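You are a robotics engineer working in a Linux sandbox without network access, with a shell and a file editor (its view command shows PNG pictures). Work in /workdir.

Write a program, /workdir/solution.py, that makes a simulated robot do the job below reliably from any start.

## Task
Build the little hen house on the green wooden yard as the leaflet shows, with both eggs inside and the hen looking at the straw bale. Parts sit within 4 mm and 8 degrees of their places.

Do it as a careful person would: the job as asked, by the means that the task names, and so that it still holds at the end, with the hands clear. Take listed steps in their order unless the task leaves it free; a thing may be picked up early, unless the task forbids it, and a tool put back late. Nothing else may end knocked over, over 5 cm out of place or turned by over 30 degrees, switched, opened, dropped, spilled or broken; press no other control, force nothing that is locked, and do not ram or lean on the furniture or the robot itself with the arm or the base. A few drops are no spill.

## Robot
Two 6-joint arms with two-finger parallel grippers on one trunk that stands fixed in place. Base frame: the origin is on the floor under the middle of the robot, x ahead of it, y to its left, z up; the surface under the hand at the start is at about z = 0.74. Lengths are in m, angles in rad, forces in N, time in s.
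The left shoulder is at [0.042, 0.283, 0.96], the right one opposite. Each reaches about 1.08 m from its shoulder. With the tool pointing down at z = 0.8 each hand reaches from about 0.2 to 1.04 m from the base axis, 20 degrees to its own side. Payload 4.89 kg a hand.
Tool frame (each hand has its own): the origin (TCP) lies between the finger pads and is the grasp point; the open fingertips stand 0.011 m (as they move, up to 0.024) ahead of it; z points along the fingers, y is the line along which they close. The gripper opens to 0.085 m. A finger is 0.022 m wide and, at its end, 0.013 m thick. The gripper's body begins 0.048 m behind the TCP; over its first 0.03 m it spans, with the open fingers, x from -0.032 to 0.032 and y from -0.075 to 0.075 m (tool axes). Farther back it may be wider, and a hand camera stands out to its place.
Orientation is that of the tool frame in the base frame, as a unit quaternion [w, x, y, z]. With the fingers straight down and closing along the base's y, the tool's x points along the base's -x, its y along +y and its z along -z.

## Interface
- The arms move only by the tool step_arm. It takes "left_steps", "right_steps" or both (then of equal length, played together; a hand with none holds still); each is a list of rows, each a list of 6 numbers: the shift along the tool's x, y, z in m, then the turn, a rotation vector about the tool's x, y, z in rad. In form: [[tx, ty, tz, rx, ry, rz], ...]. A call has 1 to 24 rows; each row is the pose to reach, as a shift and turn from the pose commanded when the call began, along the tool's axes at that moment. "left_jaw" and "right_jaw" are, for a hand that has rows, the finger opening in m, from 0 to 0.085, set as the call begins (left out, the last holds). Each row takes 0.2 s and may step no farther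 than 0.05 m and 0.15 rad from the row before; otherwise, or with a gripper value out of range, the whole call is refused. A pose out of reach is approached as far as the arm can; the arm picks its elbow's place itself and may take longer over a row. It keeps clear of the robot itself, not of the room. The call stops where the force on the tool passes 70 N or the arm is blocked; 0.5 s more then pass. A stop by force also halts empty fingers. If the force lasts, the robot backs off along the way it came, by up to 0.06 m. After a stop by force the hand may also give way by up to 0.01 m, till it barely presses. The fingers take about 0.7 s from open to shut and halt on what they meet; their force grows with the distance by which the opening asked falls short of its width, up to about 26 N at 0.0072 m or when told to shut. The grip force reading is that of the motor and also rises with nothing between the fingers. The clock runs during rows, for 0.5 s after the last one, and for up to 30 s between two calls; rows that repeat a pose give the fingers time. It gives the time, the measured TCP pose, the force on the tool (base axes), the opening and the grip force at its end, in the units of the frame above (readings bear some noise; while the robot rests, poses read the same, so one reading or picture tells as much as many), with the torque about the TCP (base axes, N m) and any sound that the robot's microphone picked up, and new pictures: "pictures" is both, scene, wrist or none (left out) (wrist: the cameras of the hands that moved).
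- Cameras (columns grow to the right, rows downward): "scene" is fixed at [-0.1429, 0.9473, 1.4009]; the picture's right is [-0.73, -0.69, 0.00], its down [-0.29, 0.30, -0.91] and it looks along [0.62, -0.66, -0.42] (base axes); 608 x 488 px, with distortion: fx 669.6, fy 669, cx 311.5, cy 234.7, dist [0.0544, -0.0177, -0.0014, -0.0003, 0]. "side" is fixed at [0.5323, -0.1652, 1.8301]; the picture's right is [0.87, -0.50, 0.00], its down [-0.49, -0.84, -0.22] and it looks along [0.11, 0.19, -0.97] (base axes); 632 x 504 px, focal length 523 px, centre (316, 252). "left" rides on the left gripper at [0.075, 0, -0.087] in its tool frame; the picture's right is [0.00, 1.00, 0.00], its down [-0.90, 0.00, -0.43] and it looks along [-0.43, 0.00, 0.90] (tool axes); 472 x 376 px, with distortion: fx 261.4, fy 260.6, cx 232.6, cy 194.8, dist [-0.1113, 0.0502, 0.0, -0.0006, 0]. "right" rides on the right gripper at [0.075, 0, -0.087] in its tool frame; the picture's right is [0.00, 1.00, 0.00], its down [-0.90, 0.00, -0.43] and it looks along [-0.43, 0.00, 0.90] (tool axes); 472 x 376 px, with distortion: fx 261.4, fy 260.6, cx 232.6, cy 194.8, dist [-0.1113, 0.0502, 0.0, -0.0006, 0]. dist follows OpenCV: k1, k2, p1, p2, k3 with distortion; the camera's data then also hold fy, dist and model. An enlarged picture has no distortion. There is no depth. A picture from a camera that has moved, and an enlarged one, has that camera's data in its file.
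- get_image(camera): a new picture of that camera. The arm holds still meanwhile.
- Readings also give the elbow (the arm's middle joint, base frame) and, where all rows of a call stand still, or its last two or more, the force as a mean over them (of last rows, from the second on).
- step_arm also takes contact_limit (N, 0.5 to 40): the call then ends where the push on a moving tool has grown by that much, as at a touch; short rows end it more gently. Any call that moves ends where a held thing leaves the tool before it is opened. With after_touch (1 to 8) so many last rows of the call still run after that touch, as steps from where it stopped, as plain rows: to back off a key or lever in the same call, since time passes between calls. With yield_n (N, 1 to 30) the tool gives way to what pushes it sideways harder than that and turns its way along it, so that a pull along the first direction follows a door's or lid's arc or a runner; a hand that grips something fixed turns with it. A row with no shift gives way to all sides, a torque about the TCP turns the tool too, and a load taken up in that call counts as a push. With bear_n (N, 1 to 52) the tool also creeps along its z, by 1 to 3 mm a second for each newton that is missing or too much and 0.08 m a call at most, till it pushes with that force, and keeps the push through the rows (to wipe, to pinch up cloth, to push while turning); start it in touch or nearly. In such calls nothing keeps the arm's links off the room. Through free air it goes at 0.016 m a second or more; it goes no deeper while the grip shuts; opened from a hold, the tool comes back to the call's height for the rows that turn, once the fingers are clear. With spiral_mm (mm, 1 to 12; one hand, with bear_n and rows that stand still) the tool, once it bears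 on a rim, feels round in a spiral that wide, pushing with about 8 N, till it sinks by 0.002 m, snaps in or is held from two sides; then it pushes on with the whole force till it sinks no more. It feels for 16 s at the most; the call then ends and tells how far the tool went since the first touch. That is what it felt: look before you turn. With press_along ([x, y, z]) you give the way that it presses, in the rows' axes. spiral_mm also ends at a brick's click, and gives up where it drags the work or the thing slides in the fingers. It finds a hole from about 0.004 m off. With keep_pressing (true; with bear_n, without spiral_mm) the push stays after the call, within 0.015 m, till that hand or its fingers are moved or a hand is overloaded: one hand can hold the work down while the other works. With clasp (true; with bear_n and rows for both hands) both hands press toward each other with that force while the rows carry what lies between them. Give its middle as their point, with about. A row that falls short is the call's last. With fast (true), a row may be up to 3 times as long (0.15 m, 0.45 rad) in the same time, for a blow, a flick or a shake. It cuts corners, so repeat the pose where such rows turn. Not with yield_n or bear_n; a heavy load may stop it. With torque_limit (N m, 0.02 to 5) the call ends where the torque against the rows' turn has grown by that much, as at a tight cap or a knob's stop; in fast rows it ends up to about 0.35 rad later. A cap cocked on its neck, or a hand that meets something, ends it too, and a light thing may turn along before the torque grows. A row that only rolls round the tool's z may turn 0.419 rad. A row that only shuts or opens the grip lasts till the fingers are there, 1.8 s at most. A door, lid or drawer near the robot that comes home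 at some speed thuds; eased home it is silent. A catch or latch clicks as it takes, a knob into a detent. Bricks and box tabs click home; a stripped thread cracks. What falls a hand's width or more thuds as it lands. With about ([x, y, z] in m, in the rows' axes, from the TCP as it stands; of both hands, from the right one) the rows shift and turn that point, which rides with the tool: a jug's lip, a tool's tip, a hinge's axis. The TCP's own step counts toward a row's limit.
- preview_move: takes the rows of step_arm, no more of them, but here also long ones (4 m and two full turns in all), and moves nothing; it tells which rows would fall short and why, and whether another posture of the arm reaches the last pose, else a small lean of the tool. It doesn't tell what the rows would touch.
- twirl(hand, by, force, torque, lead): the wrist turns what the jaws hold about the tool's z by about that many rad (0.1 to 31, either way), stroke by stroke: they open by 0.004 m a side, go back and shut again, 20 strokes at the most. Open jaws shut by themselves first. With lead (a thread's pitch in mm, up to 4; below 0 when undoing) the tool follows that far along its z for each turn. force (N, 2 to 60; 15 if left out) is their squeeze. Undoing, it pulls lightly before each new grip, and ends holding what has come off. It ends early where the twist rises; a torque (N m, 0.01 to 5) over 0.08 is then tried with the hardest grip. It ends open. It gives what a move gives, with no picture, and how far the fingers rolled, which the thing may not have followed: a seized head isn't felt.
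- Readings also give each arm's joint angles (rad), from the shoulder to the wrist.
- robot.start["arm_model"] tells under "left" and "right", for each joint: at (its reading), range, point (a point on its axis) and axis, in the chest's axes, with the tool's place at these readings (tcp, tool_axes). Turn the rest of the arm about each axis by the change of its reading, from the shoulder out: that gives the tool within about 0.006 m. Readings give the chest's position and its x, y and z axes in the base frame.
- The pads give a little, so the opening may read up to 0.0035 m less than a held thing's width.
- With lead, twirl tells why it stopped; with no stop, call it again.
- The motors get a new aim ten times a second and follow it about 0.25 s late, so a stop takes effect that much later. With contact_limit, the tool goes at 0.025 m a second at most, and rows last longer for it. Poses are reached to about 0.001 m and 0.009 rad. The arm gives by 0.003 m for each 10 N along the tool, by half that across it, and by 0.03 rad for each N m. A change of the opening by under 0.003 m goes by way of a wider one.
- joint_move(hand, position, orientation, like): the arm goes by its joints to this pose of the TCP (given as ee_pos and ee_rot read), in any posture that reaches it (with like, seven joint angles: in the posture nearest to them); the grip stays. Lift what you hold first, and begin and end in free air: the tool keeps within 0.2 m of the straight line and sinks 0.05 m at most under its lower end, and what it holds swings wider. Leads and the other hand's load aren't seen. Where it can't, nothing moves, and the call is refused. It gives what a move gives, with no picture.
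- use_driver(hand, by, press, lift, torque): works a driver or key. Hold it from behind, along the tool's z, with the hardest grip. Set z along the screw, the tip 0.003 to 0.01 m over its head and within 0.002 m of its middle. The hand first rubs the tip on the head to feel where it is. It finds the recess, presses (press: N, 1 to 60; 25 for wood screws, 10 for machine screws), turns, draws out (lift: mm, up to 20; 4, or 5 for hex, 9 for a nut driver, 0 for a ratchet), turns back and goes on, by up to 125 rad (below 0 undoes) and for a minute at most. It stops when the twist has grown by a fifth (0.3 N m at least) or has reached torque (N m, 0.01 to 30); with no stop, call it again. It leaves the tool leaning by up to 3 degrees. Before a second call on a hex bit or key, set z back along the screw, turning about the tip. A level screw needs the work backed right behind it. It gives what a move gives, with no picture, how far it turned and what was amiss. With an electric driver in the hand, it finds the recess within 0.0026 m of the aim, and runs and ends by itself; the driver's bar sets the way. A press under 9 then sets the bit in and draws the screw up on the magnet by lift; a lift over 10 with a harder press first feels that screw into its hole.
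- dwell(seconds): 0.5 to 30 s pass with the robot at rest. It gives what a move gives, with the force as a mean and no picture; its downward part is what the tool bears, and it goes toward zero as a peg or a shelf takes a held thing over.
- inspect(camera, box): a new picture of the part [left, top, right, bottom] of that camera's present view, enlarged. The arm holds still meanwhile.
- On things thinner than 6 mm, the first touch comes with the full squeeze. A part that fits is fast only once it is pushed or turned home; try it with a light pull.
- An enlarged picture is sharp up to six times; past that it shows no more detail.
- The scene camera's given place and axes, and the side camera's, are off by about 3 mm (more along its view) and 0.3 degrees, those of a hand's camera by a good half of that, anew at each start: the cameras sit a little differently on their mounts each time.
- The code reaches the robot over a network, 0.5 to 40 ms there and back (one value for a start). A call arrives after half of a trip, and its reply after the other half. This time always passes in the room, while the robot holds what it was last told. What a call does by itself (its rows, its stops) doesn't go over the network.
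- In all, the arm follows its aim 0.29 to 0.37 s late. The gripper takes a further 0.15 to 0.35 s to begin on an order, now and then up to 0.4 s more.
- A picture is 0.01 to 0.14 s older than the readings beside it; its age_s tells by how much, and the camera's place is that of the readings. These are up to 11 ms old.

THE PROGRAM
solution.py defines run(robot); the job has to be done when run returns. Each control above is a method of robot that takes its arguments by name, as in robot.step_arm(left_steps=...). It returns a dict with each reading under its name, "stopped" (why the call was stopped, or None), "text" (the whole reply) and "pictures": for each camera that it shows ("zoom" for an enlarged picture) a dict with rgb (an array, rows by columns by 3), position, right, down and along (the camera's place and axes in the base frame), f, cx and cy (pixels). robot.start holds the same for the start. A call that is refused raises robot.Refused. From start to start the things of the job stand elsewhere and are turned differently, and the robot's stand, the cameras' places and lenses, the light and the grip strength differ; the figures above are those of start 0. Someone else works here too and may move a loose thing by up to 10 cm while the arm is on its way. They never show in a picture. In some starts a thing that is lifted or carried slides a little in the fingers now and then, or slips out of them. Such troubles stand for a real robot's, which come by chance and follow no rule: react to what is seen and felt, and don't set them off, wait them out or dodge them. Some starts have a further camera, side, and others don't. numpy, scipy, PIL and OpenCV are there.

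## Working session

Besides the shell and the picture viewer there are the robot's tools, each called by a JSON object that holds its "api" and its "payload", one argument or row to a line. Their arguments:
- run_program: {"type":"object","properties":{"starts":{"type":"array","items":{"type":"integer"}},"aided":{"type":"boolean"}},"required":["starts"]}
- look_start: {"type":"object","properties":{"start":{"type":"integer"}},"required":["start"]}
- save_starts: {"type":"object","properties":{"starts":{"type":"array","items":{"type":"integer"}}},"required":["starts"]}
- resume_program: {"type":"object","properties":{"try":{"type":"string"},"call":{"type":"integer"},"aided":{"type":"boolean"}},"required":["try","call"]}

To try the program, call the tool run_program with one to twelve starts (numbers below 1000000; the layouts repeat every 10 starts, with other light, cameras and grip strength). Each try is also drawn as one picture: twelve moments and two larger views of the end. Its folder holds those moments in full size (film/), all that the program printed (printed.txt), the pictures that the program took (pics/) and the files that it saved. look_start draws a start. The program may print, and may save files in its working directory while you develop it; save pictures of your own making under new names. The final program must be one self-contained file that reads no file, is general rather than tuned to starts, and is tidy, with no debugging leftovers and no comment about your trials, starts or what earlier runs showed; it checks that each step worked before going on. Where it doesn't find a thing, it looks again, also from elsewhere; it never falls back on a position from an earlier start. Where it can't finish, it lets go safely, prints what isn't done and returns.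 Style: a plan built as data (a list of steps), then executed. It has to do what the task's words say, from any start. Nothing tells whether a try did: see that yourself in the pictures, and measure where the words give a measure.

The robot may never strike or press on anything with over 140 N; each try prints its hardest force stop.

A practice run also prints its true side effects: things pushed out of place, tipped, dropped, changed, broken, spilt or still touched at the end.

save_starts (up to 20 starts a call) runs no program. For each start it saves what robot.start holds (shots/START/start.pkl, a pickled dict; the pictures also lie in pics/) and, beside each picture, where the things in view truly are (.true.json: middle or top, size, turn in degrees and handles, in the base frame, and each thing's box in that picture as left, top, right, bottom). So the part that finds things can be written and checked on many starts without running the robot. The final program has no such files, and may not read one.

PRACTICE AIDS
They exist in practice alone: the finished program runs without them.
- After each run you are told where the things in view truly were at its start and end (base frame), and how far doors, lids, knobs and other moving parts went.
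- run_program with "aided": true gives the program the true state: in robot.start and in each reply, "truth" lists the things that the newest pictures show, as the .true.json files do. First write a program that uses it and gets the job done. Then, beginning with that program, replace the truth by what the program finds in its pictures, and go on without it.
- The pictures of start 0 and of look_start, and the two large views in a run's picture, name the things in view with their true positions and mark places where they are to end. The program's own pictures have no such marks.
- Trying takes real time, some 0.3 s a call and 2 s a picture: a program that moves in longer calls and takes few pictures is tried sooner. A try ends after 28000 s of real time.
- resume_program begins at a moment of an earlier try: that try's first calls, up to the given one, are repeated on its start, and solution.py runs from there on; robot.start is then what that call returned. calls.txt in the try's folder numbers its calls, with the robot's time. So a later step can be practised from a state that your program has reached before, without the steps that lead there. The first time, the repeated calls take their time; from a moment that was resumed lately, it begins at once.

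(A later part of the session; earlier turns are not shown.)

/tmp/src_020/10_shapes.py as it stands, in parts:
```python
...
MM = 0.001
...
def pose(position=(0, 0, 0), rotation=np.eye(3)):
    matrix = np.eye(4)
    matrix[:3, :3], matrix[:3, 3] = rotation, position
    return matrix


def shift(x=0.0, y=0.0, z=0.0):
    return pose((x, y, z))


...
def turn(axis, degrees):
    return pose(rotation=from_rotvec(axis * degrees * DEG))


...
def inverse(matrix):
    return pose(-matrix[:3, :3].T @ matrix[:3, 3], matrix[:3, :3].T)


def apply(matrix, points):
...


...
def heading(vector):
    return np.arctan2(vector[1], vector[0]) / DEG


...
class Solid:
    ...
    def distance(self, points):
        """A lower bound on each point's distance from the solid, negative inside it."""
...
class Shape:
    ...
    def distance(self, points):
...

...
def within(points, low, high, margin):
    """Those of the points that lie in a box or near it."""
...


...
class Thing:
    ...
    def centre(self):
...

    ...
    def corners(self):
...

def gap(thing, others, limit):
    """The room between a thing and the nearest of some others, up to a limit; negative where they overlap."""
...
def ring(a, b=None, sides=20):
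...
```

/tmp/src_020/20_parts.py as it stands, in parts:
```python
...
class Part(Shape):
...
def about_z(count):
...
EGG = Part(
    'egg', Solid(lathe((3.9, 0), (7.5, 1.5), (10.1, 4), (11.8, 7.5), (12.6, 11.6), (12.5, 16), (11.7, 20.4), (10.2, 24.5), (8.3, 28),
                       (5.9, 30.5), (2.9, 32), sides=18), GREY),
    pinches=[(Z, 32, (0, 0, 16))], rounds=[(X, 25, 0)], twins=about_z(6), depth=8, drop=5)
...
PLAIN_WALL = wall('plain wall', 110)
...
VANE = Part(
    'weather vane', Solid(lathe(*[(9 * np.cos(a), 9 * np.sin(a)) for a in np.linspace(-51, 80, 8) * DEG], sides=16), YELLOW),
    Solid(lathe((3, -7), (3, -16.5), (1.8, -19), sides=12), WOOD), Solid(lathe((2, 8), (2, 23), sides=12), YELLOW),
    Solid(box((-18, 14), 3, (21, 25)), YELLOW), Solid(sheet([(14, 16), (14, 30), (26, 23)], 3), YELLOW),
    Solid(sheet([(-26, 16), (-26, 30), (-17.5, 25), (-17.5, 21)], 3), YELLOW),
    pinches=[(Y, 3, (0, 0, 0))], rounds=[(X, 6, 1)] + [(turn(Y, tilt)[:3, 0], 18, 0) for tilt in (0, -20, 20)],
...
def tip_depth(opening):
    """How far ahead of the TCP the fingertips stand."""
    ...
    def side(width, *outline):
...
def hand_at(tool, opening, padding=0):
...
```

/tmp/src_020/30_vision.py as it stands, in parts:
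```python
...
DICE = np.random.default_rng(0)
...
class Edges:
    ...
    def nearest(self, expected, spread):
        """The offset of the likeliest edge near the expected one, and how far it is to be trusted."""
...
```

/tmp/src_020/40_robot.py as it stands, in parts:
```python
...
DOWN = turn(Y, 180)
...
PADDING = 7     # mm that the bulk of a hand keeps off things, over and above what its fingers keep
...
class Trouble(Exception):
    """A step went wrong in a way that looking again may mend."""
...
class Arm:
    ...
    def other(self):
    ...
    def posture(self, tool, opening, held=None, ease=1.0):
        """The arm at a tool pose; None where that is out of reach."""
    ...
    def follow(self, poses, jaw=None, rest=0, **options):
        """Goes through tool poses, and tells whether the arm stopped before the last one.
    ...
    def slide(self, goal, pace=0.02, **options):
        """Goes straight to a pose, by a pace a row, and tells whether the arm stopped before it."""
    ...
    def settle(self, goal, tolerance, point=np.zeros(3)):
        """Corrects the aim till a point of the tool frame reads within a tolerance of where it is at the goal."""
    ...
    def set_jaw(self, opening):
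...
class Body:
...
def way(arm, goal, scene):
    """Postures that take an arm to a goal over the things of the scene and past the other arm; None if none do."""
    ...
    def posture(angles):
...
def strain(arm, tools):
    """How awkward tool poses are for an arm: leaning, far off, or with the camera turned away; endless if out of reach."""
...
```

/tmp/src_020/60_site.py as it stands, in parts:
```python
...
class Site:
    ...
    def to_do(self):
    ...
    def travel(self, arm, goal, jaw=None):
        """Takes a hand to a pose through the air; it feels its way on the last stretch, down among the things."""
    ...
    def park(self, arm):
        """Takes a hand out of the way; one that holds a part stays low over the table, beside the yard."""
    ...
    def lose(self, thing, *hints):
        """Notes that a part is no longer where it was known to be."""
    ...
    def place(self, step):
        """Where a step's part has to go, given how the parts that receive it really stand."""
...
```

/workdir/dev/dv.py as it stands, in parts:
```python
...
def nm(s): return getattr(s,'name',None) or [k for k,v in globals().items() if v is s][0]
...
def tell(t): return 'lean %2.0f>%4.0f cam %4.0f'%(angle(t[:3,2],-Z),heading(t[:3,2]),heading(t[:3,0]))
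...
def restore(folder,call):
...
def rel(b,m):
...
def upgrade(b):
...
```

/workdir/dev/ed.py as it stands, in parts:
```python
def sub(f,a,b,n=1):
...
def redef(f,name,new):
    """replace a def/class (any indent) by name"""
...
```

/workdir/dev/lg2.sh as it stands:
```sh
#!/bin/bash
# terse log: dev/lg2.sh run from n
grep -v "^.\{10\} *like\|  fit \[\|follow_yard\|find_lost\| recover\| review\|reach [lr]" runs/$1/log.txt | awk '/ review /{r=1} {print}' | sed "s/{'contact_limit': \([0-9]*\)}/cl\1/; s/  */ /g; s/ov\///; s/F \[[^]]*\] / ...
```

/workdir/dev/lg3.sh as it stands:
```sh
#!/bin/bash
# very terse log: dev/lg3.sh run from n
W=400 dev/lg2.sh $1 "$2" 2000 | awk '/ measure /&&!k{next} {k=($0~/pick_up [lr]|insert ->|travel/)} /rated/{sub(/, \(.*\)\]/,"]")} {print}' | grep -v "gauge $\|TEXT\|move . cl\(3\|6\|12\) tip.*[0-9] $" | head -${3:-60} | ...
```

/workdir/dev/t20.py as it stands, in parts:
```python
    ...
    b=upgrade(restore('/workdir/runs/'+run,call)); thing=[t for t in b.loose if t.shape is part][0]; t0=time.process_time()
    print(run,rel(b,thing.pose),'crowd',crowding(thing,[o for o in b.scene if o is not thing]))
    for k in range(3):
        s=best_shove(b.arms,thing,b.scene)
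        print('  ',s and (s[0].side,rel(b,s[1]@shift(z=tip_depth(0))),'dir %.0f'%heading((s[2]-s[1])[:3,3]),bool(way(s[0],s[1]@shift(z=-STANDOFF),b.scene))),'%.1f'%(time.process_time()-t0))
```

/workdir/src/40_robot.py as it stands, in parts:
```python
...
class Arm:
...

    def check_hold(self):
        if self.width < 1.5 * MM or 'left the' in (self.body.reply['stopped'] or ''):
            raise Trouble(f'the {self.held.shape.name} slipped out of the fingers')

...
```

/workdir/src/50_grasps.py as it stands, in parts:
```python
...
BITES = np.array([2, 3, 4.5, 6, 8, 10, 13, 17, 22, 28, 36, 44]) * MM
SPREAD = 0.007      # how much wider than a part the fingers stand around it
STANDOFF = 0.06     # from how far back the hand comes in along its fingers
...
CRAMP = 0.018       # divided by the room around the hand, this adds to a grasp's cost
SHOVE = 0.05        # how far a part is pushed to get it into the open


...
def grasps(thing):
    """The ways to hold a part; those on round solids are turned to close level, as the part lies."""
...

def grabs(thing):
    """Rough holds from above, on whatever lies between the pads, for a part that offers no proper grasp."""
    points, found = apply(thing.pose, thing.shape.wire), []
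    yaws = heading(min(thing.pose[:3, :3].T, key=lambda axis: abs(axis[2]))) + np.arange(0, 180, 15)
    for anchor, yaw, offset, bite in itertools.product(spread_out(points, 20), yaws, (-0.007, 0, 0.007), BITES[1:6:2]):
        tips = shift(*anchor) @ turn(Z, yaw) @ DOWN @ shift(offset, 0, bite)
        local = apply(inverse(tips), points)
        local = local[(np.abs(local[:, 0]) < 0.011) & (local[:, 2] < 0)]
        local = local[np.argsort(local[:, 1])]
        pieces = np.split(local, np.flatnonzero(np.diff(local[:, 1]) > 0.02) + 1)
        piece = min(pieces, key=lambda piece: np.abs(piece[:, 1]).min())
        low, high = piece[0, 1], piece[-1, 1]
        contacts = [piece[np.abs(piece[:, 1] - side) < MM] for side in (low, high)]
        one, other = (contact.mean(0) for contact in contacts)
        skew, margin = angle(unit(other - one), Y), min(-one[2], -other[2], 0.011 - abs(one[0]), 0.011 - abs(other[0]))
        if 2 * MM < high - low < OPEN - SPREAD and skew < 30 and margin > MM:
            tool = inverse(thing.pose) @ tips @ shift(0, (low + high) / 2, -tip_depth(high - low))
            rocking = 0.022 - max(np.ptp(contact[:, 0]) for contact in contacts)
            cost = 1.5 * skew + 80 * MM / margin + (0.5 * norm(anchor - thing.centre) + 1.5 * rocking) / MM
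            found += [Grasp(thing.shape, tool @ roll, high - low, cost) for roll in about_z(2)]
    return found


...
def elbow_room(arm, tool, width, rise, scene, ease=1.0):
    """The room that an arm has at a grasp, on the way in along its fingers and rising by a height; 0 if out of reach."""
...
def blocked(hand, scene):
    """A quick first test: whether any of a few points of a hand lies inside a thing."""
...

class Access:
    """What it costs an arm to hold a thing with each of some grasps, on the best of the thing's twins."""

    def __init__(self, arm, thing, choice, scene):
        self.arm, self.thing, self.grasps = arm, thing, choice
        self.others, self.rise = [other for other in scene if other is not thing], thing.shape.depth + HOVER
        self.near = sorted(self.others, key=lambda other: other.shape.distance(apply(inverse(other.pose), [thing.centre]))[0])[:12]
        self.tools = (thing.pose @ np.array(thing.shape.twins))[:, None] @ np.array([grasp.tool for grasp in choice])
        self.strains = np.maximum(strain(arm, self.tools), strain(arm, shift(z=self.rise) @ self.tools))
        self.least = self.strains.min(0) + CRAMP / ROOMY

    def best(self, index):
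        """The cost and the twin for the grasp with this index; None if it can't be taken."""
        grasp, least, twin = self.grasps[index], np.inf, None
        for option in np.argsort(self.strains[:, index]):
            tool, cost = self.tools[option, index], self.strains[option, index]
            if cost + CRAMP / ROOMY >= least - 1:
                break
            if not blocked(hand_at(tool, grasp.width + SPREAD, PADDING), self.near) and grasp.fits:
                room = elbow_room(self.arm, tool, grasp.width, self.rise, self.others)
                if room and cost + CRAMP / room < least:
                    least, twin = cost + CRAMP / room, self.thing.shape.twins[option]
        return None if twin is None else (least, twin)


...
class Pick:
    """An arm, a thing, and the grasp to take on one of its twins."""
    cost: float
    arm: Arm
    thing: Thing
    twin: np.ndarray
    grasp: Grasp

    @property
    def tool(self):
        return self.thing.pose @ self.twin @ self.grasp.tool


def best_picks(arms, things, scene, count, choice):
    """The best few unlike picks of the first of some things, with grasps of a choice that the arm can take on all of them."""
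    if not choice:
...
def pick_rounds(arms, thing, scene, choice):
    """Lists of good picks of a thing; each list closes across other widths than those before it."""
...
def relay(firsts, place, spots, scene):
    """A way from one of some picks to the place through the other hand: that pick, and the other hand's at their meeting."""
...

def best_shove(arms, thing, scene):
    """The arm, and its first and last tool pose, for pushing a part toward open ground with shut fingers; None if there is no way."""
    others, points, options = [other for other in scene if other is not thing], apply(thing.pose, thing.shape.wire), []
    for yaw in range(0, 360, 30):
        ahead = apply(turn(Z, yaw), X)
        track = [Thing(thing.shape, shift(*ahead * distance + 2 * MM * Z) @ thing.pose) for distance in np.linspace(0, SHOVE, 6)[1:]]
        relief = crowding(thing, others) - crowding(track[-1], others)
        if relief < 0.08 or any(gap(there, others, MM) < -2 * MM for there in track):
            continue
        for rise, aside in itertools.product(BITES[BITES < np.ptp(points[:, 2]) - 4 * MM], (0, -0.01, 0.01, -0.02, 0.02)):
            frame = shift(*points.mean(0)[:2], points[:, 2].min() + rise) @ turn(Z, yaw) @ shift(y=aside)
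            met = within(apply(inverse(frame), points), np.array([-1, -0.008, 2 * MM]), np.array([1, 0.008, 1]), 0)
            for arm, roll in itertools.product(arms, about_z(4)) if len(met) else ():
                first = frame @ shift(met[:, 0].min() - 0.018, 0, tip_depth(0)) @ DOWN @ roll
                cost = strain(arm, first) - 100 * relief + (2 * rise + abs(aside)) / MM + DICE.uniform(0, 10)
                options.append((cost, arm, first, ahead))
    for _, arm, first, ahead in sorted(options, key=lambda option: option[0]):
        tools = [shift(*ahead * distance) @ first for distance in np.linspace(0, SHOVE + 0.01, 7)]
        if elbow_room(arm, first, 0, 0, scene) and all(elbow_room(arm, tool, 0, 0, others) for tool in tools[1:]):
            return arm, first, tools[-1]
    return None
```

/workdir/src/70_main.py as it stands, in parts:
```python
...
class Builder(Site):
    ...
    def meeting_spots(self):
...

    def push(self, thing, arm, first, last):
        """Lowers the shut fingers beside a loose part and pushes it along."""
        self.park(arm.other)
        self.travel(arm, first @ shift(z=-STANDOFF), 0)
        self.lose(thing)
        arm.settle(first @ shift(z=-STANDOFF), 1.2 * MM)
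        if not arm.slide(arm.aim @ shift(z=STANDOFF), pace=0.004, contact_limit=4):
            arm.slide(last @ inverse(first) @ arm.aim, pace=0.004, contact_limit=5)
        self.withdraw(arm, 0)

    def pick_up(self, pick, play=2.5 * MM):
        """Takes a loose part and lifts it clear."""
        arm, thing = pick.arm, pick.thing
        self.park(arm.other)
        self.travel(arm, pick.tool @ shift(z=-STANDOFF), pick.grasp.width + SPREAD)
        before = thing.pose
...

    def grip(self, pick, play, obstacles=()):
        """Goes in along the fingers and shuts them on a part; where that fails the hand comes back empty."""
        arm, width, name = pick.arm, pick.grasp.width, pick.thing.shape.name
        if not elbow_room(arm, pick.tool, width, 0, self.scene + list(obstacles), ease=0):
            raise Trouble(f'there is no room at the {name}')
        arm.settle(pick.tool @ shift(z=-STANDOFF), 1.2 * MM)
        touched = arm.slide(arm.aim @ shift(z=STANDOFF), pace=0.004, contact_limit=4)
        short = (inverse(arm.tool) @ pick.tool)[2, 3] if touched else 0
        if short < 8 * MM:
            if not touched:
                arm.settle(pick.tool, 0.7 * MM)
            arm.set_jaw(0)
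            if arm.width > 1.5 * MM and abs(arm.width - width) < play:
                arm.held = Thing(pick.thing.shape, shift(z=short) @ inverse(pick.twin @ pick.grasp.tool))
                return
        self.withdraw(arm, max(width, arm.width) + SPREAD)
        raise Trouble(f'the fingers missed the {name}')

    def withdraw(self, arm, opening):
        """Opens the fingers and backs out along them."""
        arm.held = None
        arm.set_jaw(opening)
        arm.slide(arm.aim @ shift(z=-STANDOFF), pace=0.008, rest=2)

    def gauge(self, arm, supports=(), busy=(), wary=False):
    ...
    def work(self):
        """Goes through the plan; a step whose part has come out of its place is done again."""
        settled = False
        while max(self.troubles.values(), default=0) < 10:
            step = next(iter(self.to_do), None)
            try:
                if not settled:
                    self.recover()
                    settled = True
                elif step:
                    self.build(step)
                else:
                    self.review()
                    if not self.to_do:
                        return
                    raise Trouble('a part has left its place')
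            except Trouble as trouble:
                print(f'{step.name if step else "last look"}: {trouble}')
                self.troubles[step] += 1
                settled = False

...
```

```bash
cd /workdir && dev/lg3.sh 021_start94 "= weather vane" 75; dev/lg3.sh 021_start91 "= front wall" 14;  W=200 dev/lg2.sh 021_start90 "= front gable" 22
```

```text
1585/ 334 build ======== weather vane call 686
1585/ 372 pick_up right cost 120(86) w 17 tip [-1. 5. -6.] lean 0>155 cam 136
1627/ 373 measure weather vane share 0.80 w 120 [ 184. -395.9 -25.5] tilt 68.2 yaw -150.6 105_weather_vane
1636/ 373 move r cl20 tip [ 183.3 -396.6 -14.6] tilt 68.5 yaw -150.6 w 0.0 the held thing left the tool; the commanded pose is now the measured one
1636/ 373 TROUBLE the weather vane slipped out of the fingers
1636/ 373 TROUBLE the weather vane slipped out of the fingers
1695/ 384 find weather vane
1695/ 388 rated [(weat, 127, 0.47)] [ 183.8 -397. -24.9] tilt 68.4 yaw -151.8 107_r_weather_vane
1695/ 389 rated [(weat, 114, 0.46)] [ 183.7 -397. -24.9] tilt 68.3 yaw -151.6 108_r_weather_vane
1718/ 393 rated [(weat, 278, 0.71)] [ 183.9 -396.8 -24.9] tilt 68.7 yaw -151.2 109_r_weather_vane
1718/ 394 rated [(weat, 282, 0.72)] [ 183.9 -396.8 -24.9] tilt 68.6 yaw -151.2 110_r_weather_vane
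1718/ 394 find -> True
1744/ 399 build ======== weather vane call 730
1798/ 437 TROUBLE the weather vane was hemmed in
1855/ 447 find weather vane
1855/ 451 rated [(weat, 210, 0.53)] [ 187.8 -436. -24.9] tilt 93.8 yaw 180.0 115_r_weather_vane
1855/ 452 rated [(weat, -323, 0.0)] [ 183.7 -397.8 -26.2] tilt 68.5 yaw -150.8 116_r_weather_vane
1877/ 456 rated [(weat, 351, 0.75)] [ 187.9 -436.1 -24.8] tilt 94.3 yaw 179.7 117_r_weather_vane
1877/ 457 rated [(weat, 350, 0.74)] [ 187.9 -436.1 -24.8] tilt 94.3 yaw 179.7 118_r_weather_vane
1877/ 457 find -> True
1904/ 461 build ======== weather vane call 771
1904/ 480 pick_up right cost 107(75) w 18 tip [-0. -2. 0.] lean 11>118 cam 110
1937/ 481 measure weather vane share 0.80 w 149 [ 187.8 -435.9 -25.4] tilt 94.1 yaw 179.9 122_weather_vane
1950/ 481 move r cl20 tip [ 188.8 -436.6 7.2] tilt 94.3 yaw 179.8 w 17.2 
1950/ 481 pick_up -> width 17.2
1950/ 481 hand_over 
1962/ 486 rated [(weat, 130, 0.61)] [-98.8 -0.9 252.1] tilt 61.1 yaw -115.8 123_r_weather_vane
1962/ 486 gauge -> 1.0
1991/ 488 move l {} tip [-130.2 315.5 266.9] tilt 15.0 yaw -29.0 w 0.0 the held thing left the tool; the commanded pose is now the measured one
1991/ 488 TROUBLE the weather vane slipped out of the fingers
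2042/ 498 find weather vane
2042/ 500 rated [(weat, 267, 0.56)] [-99.7 330.4 -16.8] tilt 104.4 yaw -43.2 127_r_weather_vane
2042/ 500 rated [(weat, 0, 0.0)] [-130. 315.4 266.6] tilt 15.0 yaw -29.0 128_r_weather_vane
2065/ 504 rated [(weat, 338, 0.73)] [-99.8 330.3 -16.8] tilt 104.9 yaw -43.1 129_r_weather_vane
2065/ 504 rated [(weat, 337, 0.73)] [-99.8 330.3 -16.8] tilt 104.9 yaw -43.1 130_r_weather_vane
2065/ 504 find -> True
2086/ 509 build ======== weather vane call 834
2086/ 511 pick_up left cost 173(80) w 18 tip [ 0. -1. -6.] lean 45>-133 cam -133
2101/ 511 measure weather vane share 0.86 w 125 [-100.1 330.4 -17.1] tilt 104.9 yaw -43.1 134_weather_vane
2111/ 512 move l cl20 tip [-100.5 330.6 15. ] tilt 105.0 yaw -43.1 w 17.4 
2111/ 512 pick_up -> width 17.4
2128/ 515 rated [(weat, 71, 0.52)] [ -1. 1.7 202.4] tilt 1.1 yaw -87.3 135_r_weather_vane
2128/ 515 gauge -> 1.4
2128/ 515 hand_over 
2128/ 527 put_aside 
2154/ 528 move l cl15 tip [ -8.3 277.6 48.2] tilt 1.3 yaw -87.8 w 17.4 
2162/ 528 TROUBLE the weather vane cant be put in as it is held
2162/ 528 TROUBLE the weather vane cant be put in as it is held
2214/ 540 find weather vane
2214/ 542 rated [(weat, 263, 0.55)] [ 20.4 290.2 -16.3] tilt 105.5 yaw -86.8 138_r_weather_vane
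2214/ 543 rated [(weat, -385, 0.0)] [ -8.8 280.2 1.9] tilt 1.6 yaw -89.1 139_r_weather_vane
2234/ 547 rated [(weat, 327, 0.72)] [ 20.4 290.3 -16.5] tilt 105.1 yaw -86.7 140_r_weather_vane
2234/ 547 rated [(weat, 325, 0.71)] [ 20.4 290.3 -16.5] tilt 105.1 yaw -86.7 141_r_weather_vane
2234/ 547 find -> True
2256/ 551 build ======== weather vane call 887
2256/ 556 pick_up left cost 96(74) w 18 tip [-0. 2. 0.] lean 0>-177 cam -177
2270/ 557 measure weather vane share 0.80 w 136 [ 20.6 290.4 -16.6] tilt 105.6 yaw -86.5 145_weather_vane
2279/ 557 move l cl20 tip [ 19.6 290.6 14.9] tilt 105.3 yaw -86.6 w 17.8 
2279/ 557 pick_up -> width 17.8
2279/ 557 hand_over 
2294/ 561 rated [(weat, 72, 0.52)] [-101.9 0.8 250.8] tilt 42.4 yaw -166.0 146_r_weather_vane
2294/ 561 gauge -> 6.6
2323/ 565 rated [(weat, 87, 0.61)] [ 0.5 0.2 204.5] tilt 0.7 yaw -90.5 149_r_weather_vane
2323/ 565 gauge -> 0.7
2323/ 565 insert lean 1>180 cam -90
2341/ 565 insert -> True
2346/ 566 measure weather vane share 0.73 w 174 [ -0.1 1.4 171.3] tilt 0.5 yaw -90.0 151_weather_vane
2368/ 570 finish 
2374/ 571 END nest [-0.29 -0.45 -0.04] 0.5
2374/ 571 END left egg [ 0.09 -0.25 0.14] 1.1
2374/ 571 END right egg [-0.21 -0.86 0.1 ] 0.4
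2374/ 571 END back left post [ 0.28 0.08 -0.67] 1.0
2374/ 571 END back right post [-0.18 0.1 -0.84] 0.5
2374/ 571 END front left post [-0.31 0.14 -1.03] 0.5
2374/ 571 END front right post [ 0.01 0.24 -1.09] 0.3
1108/ 229 build ======== front wall call 498
1108/ 232 pick_up right cost 76(23) w 4 tip [ 0. 0. 56.] lean 3>91 cam -180
1120/ 232 measure doorway wall share 0.27 w -10 [ 82.5 -342.5 -21.8] tilt 1.4 yaw 0.1 070_doorway_wall
1120/ 232 TROUBLE the doorway wall isnt where it was
1120/ 232 TROUBLE the doorway wall isnt where it was
1178/ 243 find doorway wall
1178/ 248 rated [(door, 1017, 0.7)] [ 82.9 -346.3 -21.5] tilt 1.8 yaw -180.0 072_r_doorway_wall
1178/ 249 rated [(door, 995, 0.69)] [ 82.9 -346.4 -21.5] tilt 1.8 yaw 0.0 073_r_doorway_wall
1202/ 256 rated [(door, 839, 0.74)] [ 82.9 -345.7 -21.6] tilt 1.2 yaw 180.0 074_r_doorway_wall
1202/ 258 rated [(door, 831, 0.74)] [ 82.9 -345.7 -21.6] tilt 1.2 yaw 180.0 075_r_doorway_wall
1202/ 258 find -> True
1231/ 267 build ======== front wall call 535
1231/ 267 pick_up right cost 76(24) w 4 tip [ 0. 0. 56.] lean 1>-93 cam -180
1245/ 268 measure doorway wall share 0.81 w 143 [ 82.4 -345.5 -21.5] tilt 1.3 yaw 180.0 086_doorway_wall
1294/ 251 build ======== front gable call 585
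1294/ 251 pick_up right cost 61(12) w 4 tip [-0. 0. 5.] lean 0>-75 cam 180
1305/ 251 measure gable share 0.89 w 158 [ 83. -213.8 -7.4] tilt 0.3 yaw -180.0 078_gable
1315/ 251 move r cl20 tip [ 82.4 -214.5 21.4] tilt 0.0 yaw 180.0 w 3.9 
1315/ 251 pick_up -> width 3.9
1322/ 252 gauge 
1328/ 256 rated [(gabl, 199, 0.73), (gabl, 198, 0.73), (gabl, 198, 0.72), (gabl, 197, 0.72), (gabl, 19, 0.37)] [-50.1 -1.1 119. ] tilt 0.4 yaw -90.2 079_r_gable
1328/ 257 gauge -> 0.7
1328/ 257 insert lean 0>-132 cam -90
1333/ 257 move r cl3 tip [-51. 0.5 100.8] tilt 0.3 yaw -90.1 w 3.9 
1343/ 257 move r cl3 tip [-49.8 -0.1 99.8] tilt 0.3 yaw -90.1 w 3.9 CONTACT
1355/ 257 move r cl3 tip [-50.3 0.1 99.5] tilt 0.4 yaw -90.1 w 3.9 CONTACT
1366/ 257 move r cl3 tip [-50.5 -0.7 99.1] tilt 0.4 yaw -90.1 w 3.9 CONTACT
1384/ 257 move r {bear_n: 5, spiral_mm: 2} tip [-51.2 -1.1 97.3] tilt 0.8 yaw -90.4 w 3.9 
1386/ 257 insert -> False
1386/ 257 TROUBLE the front gable didnt go in
1426/ 268 measure gable share 0.69 w 517 [49.3 0.1 89.9] tilt 0.1 yaw 90.1 082_gable
1426/ 269 measure ceiling frame share 0.58 w 878 [-0.6 -0.2 79.9] tilt 0.1 yaw 0.1 083_ceiling_frame
1426/ 269 build ======== front gable call 647
1431/ 269 gauge 
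1435/ 273 rated [(gabl, 256, 0.83), (gabl, 254, 0.82), (gabl, 243, 0.8), (gabl, 197, 0.71), (gabl, 3, 0.34)] [-51.6 -0.3 110.8] tilt 0.2 yaw -89.6 084_r_gable
1435/ 274 gauge -> 8.5
```

```bash
cd /workdir && for f in runs/01[3-9]_*/log.txt runs/02*/log.txt; do r=$(basename $(dirname $f)); awk -v r=$r '/TROUBLE.*(didn.t go in|has moved)/{if(!on){s=$0; sub(/.*TROUBLE /,"",s)}; on=1} on&&/gauge -> |slipped/{print r,s,"|",$0; on=0}' $f; done | sed 's/  */ /g' | cut -c1-160;  W=200 dev/lg2.sh 021_start88 "= ceiling" 34 | grep -v "measure \(post\|egg\|nest\|wind\|plain\|door\)"
```

```text
017_start71 the front left post didn't go in | 2654/ 675 TROUBLE the ceiling frame slipped out of the fingers
017_start79 the place for the window wall has moved | 2762/ 691 TROUBLE the hen slipped out of the fingers
018_start85 the front right post didn't go in | 1126/ 308 TROUBLE the post slipped out of the fingers
018_start86 the place for the ceiling frame has moved | 1408/ 323 gauge -> 0.5
021_start88 the place for the ceiling frame has moved | 1218/ 247 TROUBLE the ceiling frame slipped out of the fingers
021_start90 the front gable didn't go in | 1435/ 274 gauge -> 8.5
1112/ 214 build ======== ceiling frame call 481
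1112/ 224 pick_up left cost 97(45) w 28 tip [48. -0. 2.] lean 0>-62 cam 90
1133/ 224 measure ceiling frame share 0.71 w 526 [-86.8 320.3 -25.6] tilt 0.1 yaw -0.1 070_ceiling_frame
1145/ 224 move l cl20 tip [-86.9 320.9 3.3] tilt 0.1 yaw -0.1 w 28.1 
1145/ 224 pick_up -> width 28.1
1150/ 225 gauge 
1157/ 228 rated [(ceil, 552, 0.58), (ceil, 519, 0.56), (ceil, 513, 0.56), (ceil, 68, 0.37), (ceil, -225, 0.25)] [ -1.2 0.2 109.2] tilt 0.3 yaw 0.5 071_r_ceiling_frame
1157/ 230 TROUBLE the place for the ceiling frame has moved
1157/ 230 TROUBLE the place for the ceiling frame has moved
1206/ 247 build ======== ceiling frame call 511
1218/ 247 move l {} tip [-12. 214.2 130.3] tilt 0.1 yaw 0.3 w 0.2 the held thing left the tool; the commanded pose is now the measured one
1218/ 247 TEXT [heard: thud, stopped in row 5 (left hand): the held thing left the tool; the commanded pose is now the measured one]
1218/ 247 TROUBLE the ceiling frame slipped out of the fingers
1278/ 260 find ceiling frame
1278/ 263 rated [(ceil, -335, 0.25), (ceil, -342, 0.24), (ceil, -435, 0.22), (ceil, -523, 0.21)] [ 32.2 208.7 -25.5] tilt 1.9 yaw -15.3 086_r_ceiling_frame
1278/ 270 rated [(ceil, 2117, 0.72), (ceil, -487, 0.15), (ceil, -564, 0.21), (ceil, -586, 0.2), (ceil, -652, 0.15)] [ 35.1 203.3 -6.6] tilt 1.4 yaw 167.3 087_r_ceiling_frame
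1278/ 271 rated [(ceil, -148, 0.2), (ceil, -1384, 0.11)] [-12.6 214.9 134.5] tilt 5.3 yaw -0.5 088_r_ceiling_frame
1303/ 276 rated [(ceil, -271, 0.24), (ceil, -528, 0.2), (ceil, -540, 0.13), (ceil, -596, 0.14)] [ 35. 202.7 -27.9] tilt 1.1 yaw -12.5 089_r_ceiling_frame
1303/ 279 rated [(ceil, 1640, 0.71), (ceil, 1616, 0.7)] [ 35.1 203.2 -6.5] tilt 1.2 yaw -12.8 090_r_ceiling_frame
1303/ 280 rated [(ceil, 1701, 0.72), (ceil, -663, 0.14)] [ 35.1 203.2 -6.5] tilt 1.2 yaw 167.2 091_r_ceiling_frame
1325/ 285 rated [(ceil, -21, 0.34), (ceil, -156, 0.26), (ceil, -312, 0.18), (ceil, -343, 0.18)] [ 32.8 204.4 -28. ] tilt 2.4 yaw -12.5 092_r_ceiling_frame
1325/ 288 rated [(ceil, 859, 0.6), (ceil, 37, 0.41), (ceil, -59, 0.2), (ceil, -177, 0.15)] [ 35.5 202.9 5.2] tilt 177.6 yaw 167.3 093_r_ceiling_frame
1325/ 288 rated [(ceil, -1218, 0.06)] [-13.2 215. 133.6] tilt 5.3 yaw 1.4 094_r_ceiling_frame
```

```bash
cd /workdir && cp -r src /tmp/src_021 && cat > /tmp/e.py <<'EOF'
exec(open('/workdir/dev/ed.py').read())
redef('70','grip','''
    def grip(self, pick, play, obstacles=()):
        """Goes in along the fingers and shuts them on a part; where that fails the hand comes back empty.

        The fingertips come forward as they shut, so on a wide part they first shut only as far as it takes to find it."""
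        arm, width, name = pick.arm, pick.grasp.width, pick.thing.shape.name
        if not elbow_room(arm, pick.tool, width, 0, self.scene + list(obstacles), ease=0):
            raise Trouble(f'there is no room at the {name}')
        arm.settle(pick.tool @ shift(z=-STANDOFF), 1.2 * MM)
        if not arm.slide(arm.aim @ shift(z=STANDOFF), pace=0.004, contact_limit=4):
            arm.settle(pick.tool, 0.7 * MM)
            if lies_flat(pick.thing, pick.tool[:3, 2]):
                arm.skim(width)
        short = (inverse(arm.tool) @ pick.tool)[2, 3]
        if short < 8 * MM:
            arm.set_jaw(width - play - 6 * MM if width > 0.04 else 0)
            if arm.holds and abs(arm.width - width) < play:
                if arm.jaw:
                    arm.set_jaw(0)
                arm.held = Thing(pick.thing.shape, shift(z=short) @ inverse(pick.twin @ pick.grasp.tool))
                return
        self.withdraw(arm, max(width, arm.width) + SPREAD)
        raise Trouble(f'the fingers missed the {name}')
''')
redef('70','push','''
    def push(self, thing, arm, first, last):
        """Lowers the shut fingers beside a loose part and pushes it along; a flat one is dragged by bearing on it."""
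        self.park(arm.other)
        self.travel(arm, first @ shift(z=-STANDOFF), 0)
        self.lose(thing)
        arm.settle(first @ shift(z=-STANDOFF), 1.2 * MM)
        touched = arm.slide(arm.aim @ shift(z=STANDOFF), pace=0.004, contact_limit=4)
        if lies_flat(thing):
            arm.follow([arm.aim] * 5, bear_n=4)
            arm.slide(last @ inverse(first) @ arm.aim, pace=0.004, bear_n=4)
        elif not touched:
            arm.slide(last @ inverse(first) @ arm.aim, pace=0.004, contact_limit=5)
        self.withdraw(arm, 0)
''')
sub('70','''                arm.set_jaw(0)
                if arm.width < 1.5 * MM:
''','''                arm.follow([arm.aim] * 2)
                if not arm.holds:
''')
sub('70','default=0) < 10:','default=0) < 12:')
sub('40','''    def check_hold(self):
        if self.width < 1.5 * MM or''','''    def skim(self, width):
        """Feels for the ground with the open fingertips, then backs off by as much as they come forward in shutting to a width."""
        if self.slide(self.aim @ shift(z=7 * MM), pace=0.001, contact_limit=3):
            self.settle(self.tool @ shift(z=tip_depth(self.width) - tip_depth(width)), 0.4 * MM)

    def check_hold(self):
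        if not self.holds or''')
sub('40','''    @property
    def now(self):''','''    @property
    def holds(self):
        """Whether the fingers squeeze something."""
        return self.width > self.jaw + 1.5 * MM and self.body.reply[f'{self.side}_grip_force'] > 3

    @property
    def now(self):''')
sub('50','''SHOVE = 0.05        # how far a part is pushed to get it into the open
''','''SHOVE = 0.05        # how far a part is pushed to get it into the open; a flat one may go twice as far
''')
redef('50','crowding','''
def lies_flat(thing, normal=Z):
    """Whether a thing is a thin sheet that lies square to a direction."""
    return np.ptp(thing.corners @ normal) < 7 * MM


def crowding(thing, others):
    """The share of the ground under and around a thing that others take up; 1 where the ground falls away too far."""
    rings = np.vstack([ring(size * thing.shape.radius + 0.01) for size in (0.3, 0.8, 1.3)])
    around = np.c_[rings + thing.centre[:2], np.full(len(rings), thing.corners[:, 2].min())]
    above, below, deep = (np.min([other.shape.distance(apply(inverse(other.pose), around + z * MM * Z)) for other in others], 0)
                          for z in (14, -12, -28))
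    return np.mean(above < 10 * MM) if np.all((below < 0) | (deep < 0) & lies_flat(thing)) else 1.0


def push_points(thing, yaw):
    """Where the shut fingertips may start to move a thing toward a yaw, each with a cost: on a flat thing, else behind it."""
    points = apply(thing.pose, thing.shape.wire)
    middle = shift(*points.mean(0)) @ turn(Z, yaw)
    if lies_flat(thing):
        for x, y in itertools.product(np.arange(-3, 4) * 0.01, repeat=2):
            under = apply(inverse(thing.pose) @ middle @ shift(x, y), np.c_[ring(0.007, sides=6), np.zeros(6)])
            if thing.shape.distance(under).max() < 0:
                yield 0.5 * np.hypot(x, y) / MM, middle @ shift(x, y, np.ptp(points[:, 2]) / 2)
    for rise, aside in itertools.product(BITES[BITES < np.ptp(points[:, 2]) - 5 * MM], (0, -0.01, 0.01, -0.02, 0.02)):
        frame = middle @ shift(0, aside, points[:, 2].min() + rise - middle[2, 3])
        met = within(apply(inverse(frame), points), np.array([-1, -0.008, 2 * MM]), np.array([1, 0.008, 1]), 0)
        if len(met):
            yield (2 * rise + abs(aside)) / MM, frame @ shift(met[:, 0].min() - 0.018)
''')
redef('50','best_shove','''
def best_shove(arms, thing, scene):
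    """The arm, and its first and last tool pose, for moving a part toward open ground with shut fingers; None if there is no way."""
    others, options = [other for other in scene if other is not thing], []
    for yaw, length in itertools.product(level_heading(thing) + np.arange(0, 360, 30), (SHOVE, 2 * SHOVE)[:1 + lies_flat(thing)]):
        moves = np.outer(np.arange(0.01, length + 0.015, 0.01), apply(turn(Z, yaw), X))
        track = [Thing(thing.shape, shift(*move + 2.5 * MM * Z) @ thing.pose) for move in moves[:-1]]
        relief = crowding(thing, others) - crowding(track[-1], others)
        if relief > 0.05 and all(gap(there, others, MM) > -2 * MM for there in track):
            for (cost, start), arm, roll in itertools.product(push_points(thing, yaw), arms, about_z(4)):
                first = start @ shift(z=tip_depth(0)) @ DOWN @ roll
                options.append((cost + strain(arm, first) - 100 * relief + DICE.uniform(0, 10), arm, first, moves))
    for _, arm, first, moves in sorted(options, key=lambda option: option[0]):
        tools = [shift(*move) @ first for move in moves]
        if elbow_room(arm, first, 0, 0, others + [thing] * (not lies_flat(thing))):
            if all(elbow_room(arm, tool, 0, 0, others) for tool in tools):
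                return arm, first, tools[-1]
    return None
''')
sub('50','''    yaws = heading(min(thing.pose[:3, :3].T, key=lambda axis: abs(axis[2]))) + np.arange(0, 180, 15)
''','''    yaws = level_heading(thing) + np.arange(0, 180, 15)
''')
sub('50','''def grabs(thing):''','''def level_heading(thing):
    """The heading of the most level of a thing's axes."""
    return heading(min(thing.pose[:3, :3].T, key=lambda axis: abs(axis[2])))


def grabs(thing):''')
EOF
python3 /tmp/e.py; cat dev/t20.py; cat > dev/t26.py <<'EOF'
exec(open('/workdir/dev/dv.py').read())
cv2.setNumThreads(1)
for run,call,part in (('021_start95',405,PLAIN_WALL),('021_start95',529,PLAIN_WALL),('020_start77',164,EGG),('021_start94',730,VANE),('021_start93',None,VANE),('021_start90',None,VANE)):
    if call is None:
        call=int([l for l in open(f'/workdir/runs/{run}/log.txt') if '= weather vane' in l][0].split()[-1])
    b=upgrade(restore('/workdir/runs/'+run,call))
    thing=[t for t in b.loose if t.shape is part][0]; t0=time.process_time()
    others=[t for t in b.scene if t is not thing]
    s=best_shove(b.arms,thing,b.scene)
    print(run,call,rel(b,thing.pose),'crowd %.2f'%crowding(thing,others),'\n  ',s and (s[0].side, rel(b,s[1]@shift(z=tip_depth(0))), (s[2]-s[1])[:3,3]/MM),'%.0f s'%(time.process_time()-t0))
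    if s and part is PLAIN_WALL:
        thing.pose=s[2]@inverse(s[1])@thing.pose; step=b.to_do[0]; place=Thing(part,b.place(step))
        for firsts in pick_rounds(b.arms,thing,b.scene,grasps(thing)):
            r=relay(firsts,place,b.meeting_spots(),b.scene); print('   ',[(p.arm.side[0],round(p.cost),round(p.grasp.width/MM)) for p in firsts],bool(r),'%.0f s'%(time.process_time()-t0))
EOF
python3 dev/t26.py
```

```text
exec(open('/workdir/dev/dv.py').read())
cv2.setNumThreads(1)
for run,call,part in (('018_start84',925,VANE),('018_start84',1059,VANE),('018_start83',None,VANE),('018_start85',None,VANE),('018_start80',None,VANE),('018_start82',268,EGG)):
    if call is None: call=int([l for l in open(f'/workdir/runs/{run}/log.txt') if '======== weather' in l][0].split()[-1])
    b=upgrade(restore('/workdir/runs/'+run,call)); thing=[t for t in b.loose if t.shape is part][0]; t0=time.process_time()
    print(run,rel(b,thing.pose),'crowd',crowding(thing,[o for o in b.scene if o is not thing]))
    for k in range(3):
        s=best_shove(b.arms,thing,b.scene)
        print('  ',s and (s[0].side,rel(b,s[1]@shift(z=tip_depth(0))),'dir %.0f'%heading((s[2]-s[1])[:3,3]),bool(way(s[0],s[1]@shift(z=-STANDOFF),b.scene))),'%.1f'%(time.process_time()-t0))
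021_start95 405 [  91.3 -215.7   -6.2] tilt 89.6 yaw 0.1 crowd 0.25 
   ('right', '[  91.4 -255.2   -3.7] tilt 180.0 yaw -89.9', array([-110.,    0.,    0.])) 6 s
    [('r', 76, 79), ('r', 76, 79), ('r', 79, 79), ('r', 79, 79), ('r', 83, 79), ('r', 83, 79), ('r', 85, 79), ('r', 87, 79)] True 74 s
021_start95 529 [  92.8 -233.8   -6.4] tilt 89.9 yaw 178.5 crowd 0.07 
   None 1 s
020_start77 164 [ -85.3 -138.8  -11.6] tilt 98.7 yaw -151.2 crowd 0.82 
   None 1 s
021_start94 730 [ 183.9 -396.8  -24.9] tilt 68.6 yaw -151.2 crowd 0.47 
   ('right', '[ 182.6 -352.2  -23.8] tilt 180.0 yaw 105.2', array([ 15.81, -57.88,   0.  ])) 3 s
021_start93 828 [ 183.7 -390.1  -24.4] tilt 66.9 yaw -133.0 crowd 0.50 
   ('right', '[ 189.8 -332.3  -31.6] tilt 180.0 yaw -179.2', array([  0.76, -60.  ,   0.  ])) 3 s
021_start90 770 [-136.  -145.9  -16.7] tilt 105.7 yaw -77.1 crowd 0.30 
   ('right', '[-162.6 -141.1  -18.9] tilt 180.0 yaw -107.1', array([ 57.34, -17.68,   0.  ])) 3 s
```

```bash
cd /workdir && cat > /tmp/e.py <<'EOF'
exec(open('/workdir/dev/ed.py').read())
redef('50','crowding','''
def crowding(thing, others):
    """How hemmed in a thing is, from the ground around it and its grasps from above that others take up; 2 at a brink."""
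    rings = np.vstack([ring(size * thing.shape.radius + 0.01) for size in (0.3, 0.8, 1.3)])
    around = np.c_[rings + thing.centre[:2], np.full(len(rings), thing.corners[:, 2].min())]
    above, below, deep = (np.min([other.shape.distance(apply(inverse(other.pose), around + z * MM * Z)) for other in others], 0)
                          for z in (14, -12, -28))
    if not np.all((below < 0) | (deep < 0) & lies_flat(thing)):
        return 2.0
    near, upright = nearest(thing, others), [grasp for grasp in grasps(thing) if thing.pose[2, :3] @ grasp.tool[:3, 2] < -0.98]
    free = sum(grasp.cost < 100 and not blocked(hand_at(thing.pose @ grasp.tool, grasp.width + SPREAD, PADDING), near) and grasp.fits
               for grasp in upright)
    return np.mean(above < 10 * MM) + 1 / (3 + free)
''')
sub('50','''        self.near = sorted(self.others, key=lambda other: other.shape.distance(apply(inverse(other.pose), [thing.centre]))[0])[:12]
''','''        self.near = nearest(thing, self.others)
''')
sub('50','''class Access:''','''def nearest(thing, others):
    """The dozen of some others that are closest to a thing's centre."""
    return sorted(others, key=lambda other: other.shape.distance(apply(inverse(other.pose), [thing.centre]))[0])[:12]


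class Access:''')
sub('50','''    for yaw, length in itertools.product(level_heading(thing) + np.arange(0, 360, 30), (SHOVE, 2 * SHOVE)[:1 + lies_flat(thing)]):
''','''    lengths, before = SHOVE * np.array((0.6, 1, 2) if lies_flat(thing) else (1,)), crowding(thing, others)
    for yaw, length in itertools.product(level_heading(thing) + np.arange(0, 360, 30), lengths):
''')
sub('50','''        track = [Thing(thing.shape, shift(*move + 2.5 * MM * Z) @ thing.pose) for move in moves[:-1]]
        relief = crowding(thing, others) - crowding(track[-1], others)
        if relief > 0.05 and all(gap(there, others, MM) > -2 * MM for there in track):
''','''        clear = all(gap(Thing(thing.shape, shift(*move + 2.5 * MM * Z) @ thing.pose), others, MM) > -2 * MM for move in moves[:-1])
        if clear and (relief := before - crowding(Thing(thing.shape, shift(*moves[-2]) @ thing.pose), others)) > 0.07:
''')
sub('50','''how far a part is pushed to get it into the open; a flat one may go twice as far''','''how far a part is pushed, as a rule, to get it into the open''')
EOF
python3 /tmp/e.py; python3 dev/t26.py; python3 dev/t20.py
```

```text
021_start95 405 [  91.3 -215.7   -6.2] tilt 89.6 yaw 0.1 crowd 0.58 
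   ('right', '[  91.4 -255.2   -3.7] tilt 180.0 yaw 90.1', array([-110.,    0.,    0.])) 18 s
    [('r', 76, 79), ('r', 76, 79), ('r', 79, 79), ('r', 79, 79), ('r', 83, 79), ('r', 83, 79), ('r', 85, 79), ('r', 87, 79)] True 82 s
021_start95 529 [  92.8 -233.8   -6.4] tilt 89.9 yaw 178.5 crowd 0.08 
   None 8 s
020_start77 164 [ -85.3 -138.8  -11.6] tilt 98.7 yaw -151.2 crowd 1.15 
   None 1 s
021_start94 730 [ 183.9 -396.8  -24.9] tilt 68.6 yaw -151.2 crowd 0.54 
   ('right', '[ 182.6 -352.2  -23.8] tilt 180.0 yaw -164.8', array([ 15.81, -57.88,   0.  ])) 9 s
021_start93 828 [ 183.7 -390.1  -24.4] tilt 66.9 yaw -133.0 crowd 0.57 
   ('right', '[ 189.8 -332.3  -31.6] tilt 180.0 yaw -179.2', array([  0.76, -60.  ,   0.  ])) 10 s
021_start90 770 [-136.  -145.9  -16.7] tilt 105.7 yaw -77.1 crowd 0.42 
   ('right', '[-157.4 -131.8  -13.9] tilt 180.0 yaw -137.1', array([ 40.82, -43.98,   0.  ])) 5 s
018_start84 [ 183.8 -395.9  -24.8] tilt 68.4 yaw -150.5 crowd 0.5602564102564103
   ('right', '[ 182.4 -351.2  -23.7] tilt 180.0 yaw -164.6', 'dir -75', True) 10.1
   ('right', '[ 182.4 -351.2  -23.7] tilt 180.0 yaw -164.6', 'dir -75', True) 19.0
   ('right', '[ 182.4 -351.2  -23.7] tilt 180.0 yaw -164.6', 'dir -75', True) 27.1
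018_start84 [ 187.5 -375.8  -24.9] tilt 70.5 yaw -145.8 crowd 0.5333333333333333
   ('right', '[ 180.7 -331.9  -23.8] tilt 180.0 yaw -157.6', 'dir -67', False) 9.4
   ('right', '[ 180.7 -331.9  -23.8] tilt 180.0 yaw -157.6', 'dir -67', False) 18.9
   ('right', '[ 180.7 -331.9  -23.8] tilt 180.0 yaw -157.6', 'dir -67', False) 28.1
018_start83 [ 185.1 -389.5  -24.3] tilt 67.0 yaw -132.9 crowd 0.5458333333333334
   ('right', '[ 191.2 -331.8  -31.5] tilt 180.0 yaw -179.2', 'dir -89', True) 10.9
   ('right', '[ 191.2 -331.8  -29. ] tilt 180.0 yaw -179.2', 'dir -89', True) 20.8
   ('right', '[ 191.2 -331.8  -30.5] tilt 180.0 yaw -179.2', 'dir -89', True) 31.0
018_start85 [ -14.2 -429.3  -24.7] tilt 83.9 yaw 128.2 crowd 0.6088235294117648
   None 7.6
   None 14.5
   None 21.2
018_start80 [-135.9 -145.9  -16.5] tilt 105.6 yaw -77.0 crowd 0.425
   ('right', '[-157.3 -131.8  -13.7] tilt 180.0 yaw -137.0', 'dir -47', False) 3.9
   ('right', '[-157.3 -131.8  -13.7] tilt 180.0 yaw -137.0', 'dir -47', False) 8.1
   ('right', '[-157.3 -131.8  -13.7] tilt 180.0 yaw -137.0', 'dir -47', False) 11.3
018_start82 [ -15.5 -158.6  -11.5] tilt 99.0 yaw -119.6 crowd 0.12201426024955436
   None 8.0
   None 14.7
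   None 21.2
```

```bash
cd /workdir && python3 dev/t16.py 021_start95 529 pr; cat > /tmp/t.py <<'EOF'
exec(open('/workdir/dev/dv.py').read())
b=upgrade(restore('/workdir/runs/021_start95',529))
thing=[t for t in b.loose if t.shape is PLAIN_WALL][0]; others=[t for t in b.scene if t is not thing]
up=[g for g in grasps(thing) if thing.pose[2,:3]@g.tool[:3,2]<-0.98 and g.cost<100]
arm=b.arms[1]
for g in up:
    t=thing.pose@g.tool; h=hand_at(t,g.width+SPREAD,PADDING)
    if not blocked(h,nearest(thing,others)) and g.fits:
        print(round(g.cost),(apply(g.tool,(0,0,tip_depth(g.width)))/MM).round(),tell(t),'%.1f'%(elbow_room(arm,t,g.width,0.101,others)/MM),[(nm(o.shape),round(gap(h,[o],0.002)/MM,1)) for o in others if gap(h,[o],0.002)<0.002], arm.posture(t,0.08) is not None)
EOF
python3 /tmp/t.py | head -40
```

```text
back wall [  92.8 -233.8   -6.4] tilt 89.9 yaw 178.5
  relay None
  cpu 8.340798585
99 [49.  0. 40.] lean  0> -48 cam   -2 0.0 [('doorway wall', np.float64(-7.8))] False
99 [49.  0. 40.] lean  0> -48 cam  178 0.0 [('doorway wall', np.float64(-7.8))] True
81 [49.  1. 40.] lean  0> -48 cam   -2 0.0 [('doorway wall', np.float64(-7.8))] False
81 [49.  1. 40.] lean  0> -48 cam  178 0.0 [('doorway wall', np.float64(-7.8))] True
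70 [49.  3. 40.] lean  0> -48 cam   -2 0.0 [('WALL_RACK', np.float64(0.7)), ('doorway wall', np.float64(-7.8))] False
70 [49.  3. 40.] lean  0> -48 cam  178 0.0 [('WALL_RACK', np.float64(0.7)), ('doorway wall', np.float64(-7.8))] True
81 [39.  0. 40.] lean  0> -48 cam  178 0.0 [('doorway wall', np.float64(-7.8))] True
66 [39.  1. 40.] lean  0> -48 cam  178 0.0 [('doorway wall', np.float64(-8.6))] True
57 [39.  3. 40.] lean  0> -48 cam  178 0.0 [('WALL_RACK', np.float64(0.8)), ('doorway wall', np.float64(-8.6))] True
72 [29.  0. 40.] lean  0> -48 cam  178 0.0 [('doorway wall', np.float64(-7.9))] True
59 [29.  1. 40.] lean  0> -48 cam  178 0.0 [('doorway wall', np.float64(-8.8))] True
51 [29.  3. 40.] lean  0> -48 cam  178 0.0 [('WALL_RACK', np.float64(0.8)), ('doorway wall', np.float64(-8.9))] True
63 [20.  0. 40.] lean  0> -48 cam  178 0.0 [('doorway wall', np.float64(-8.0))] True
52 [20.  1. 40.] lean  0> -48 cam  178 0.0 [('doorway wall', np.float64(-8.9))] True
45 [20.  3. 40.] lean  0> -48 cam  178 0.0 [('WALL_RACK', np.float64(0.8)), ('doorway wall', np.float64(-9.1))] True
55 [10.  0. 40.] lean  0> -48 cam  178 0.0 [('doorway wall', np.float64(-8.2))] True
45 [10.  1. 40.] lean  0> -48 cam  178 0.0 [('doorway wall', np.float64(-9.0))] True
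39 [10.  3. 40.] lean  0> -48 cam  178 0.0 [('WALL_RACK', np.float64(0.8)), ('doorway wall', np.float64(-9.4))] True
46 [ 0.  0. 40.] lean  0> -48 cam   -2 0.0 [('doorway wall', np.float64(-8.4))] False
46 [ 0.  0. 40.] lean  0> -48 cam  178 0.0 [('doorway wall', np.float64(-8.4))] True
38 [ 0.  1. 40.] lean  0> -48 cam   -2 0.0 [('doorway wall', np.float64(-9.1))] False
38 [ 0.  1. 40.] lean  0> -48 cam  178 0.0 [('doorway wall', np.float64(-9.1))] True
32 [ 0.  3. 40.] lean  0> -48 cam   -2 0.0 [('WALL_RACK', np.float64(0.8)), ('doorway wall', np.float64(-9.6))] False
32 [ 0.  3. 40.] lean  0> -48 cam  178 0.0 [('WALL_RACK', np.float64(0.8)), ('doorway wall', np.float64(-9.6))] True
54 [-9.  0. 40.] lean  0> -48 cam   -2 0.0 [('doorway wall', np.float64(-8.6))] False
54 [-9.  0. 40.] lean  0> -48 cam  178 0.0 [('doorway wall', np.float64(-8.6))] True
44 [-9.  1. 40.] lean  0> -48 cam   -2 0.0 [('doorway wall', np.float64(-9.2))] False
44 [-9.  1. 40.] lean  0> -48 cam  178 0.0 [('doorway wall', np.float64(-9.2))] True
39 [-9.  3. 40.] lean  0> -48 cam   -2 0.0 [('WALL_RACK', np.float64(0.8)), ('doorway wall', np.float64(-9.9))] False
39 [-9.  3. 40.] lean  0> -48 cam  178 0.0 [('WALL_RACK', np.float64(0.8)), ('doorway wall', np.float64(-9.9))] True
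63 [-19.   0.  40.] lean  0> -48 cam   -2 0.0 [('doorway wall', np.float64(-8.9))] False
63 [-19.   0.  40.] lean  0> -48 cam  178 0.0 [('doorway wall', np.float64(-8.9))] True
51 [-19.   1.  40.] lean  0> -48 cam   -2 0.0 [('doorway wall', np.float64(-9.2))] False
51 [-19.   1.  40.] lean  0> -48 cam  178 0.0 [('doorway wall', np.float64(-9.2))] True
44 [-19.   3.  40.] lean  0> -48 cam   -2 0.0 [('WALL_RACK', np.float64(0.9)), ('doorway wall', np.float64(-9.9))] False
44 [-19.   3.  40.] lean  0> -48 cam  178 0.0 [('WALL_RACK', np.float64(0.9)), ('doorway wall', np.float64(-9.9))] True
71 [-29.   0.  40.] lean  0> -48 cam   -2 0.0 [('doorway wall', np.float64(-9.1))] False
71 [-29.   0.  40.] lean  0> -48 cam  178 0.0 [('doorway wall', np.float64(-9.1))] True
58 [-29.   1.  40.] lean  0> -48 cam   -2 0.0 [('doorway wall', np.float64(-9.2))] False
58 [-29.   1.  40.] lean  0> -48 cam  178 0.0 [('doorway wall', np.float64(-9.2))] True
```

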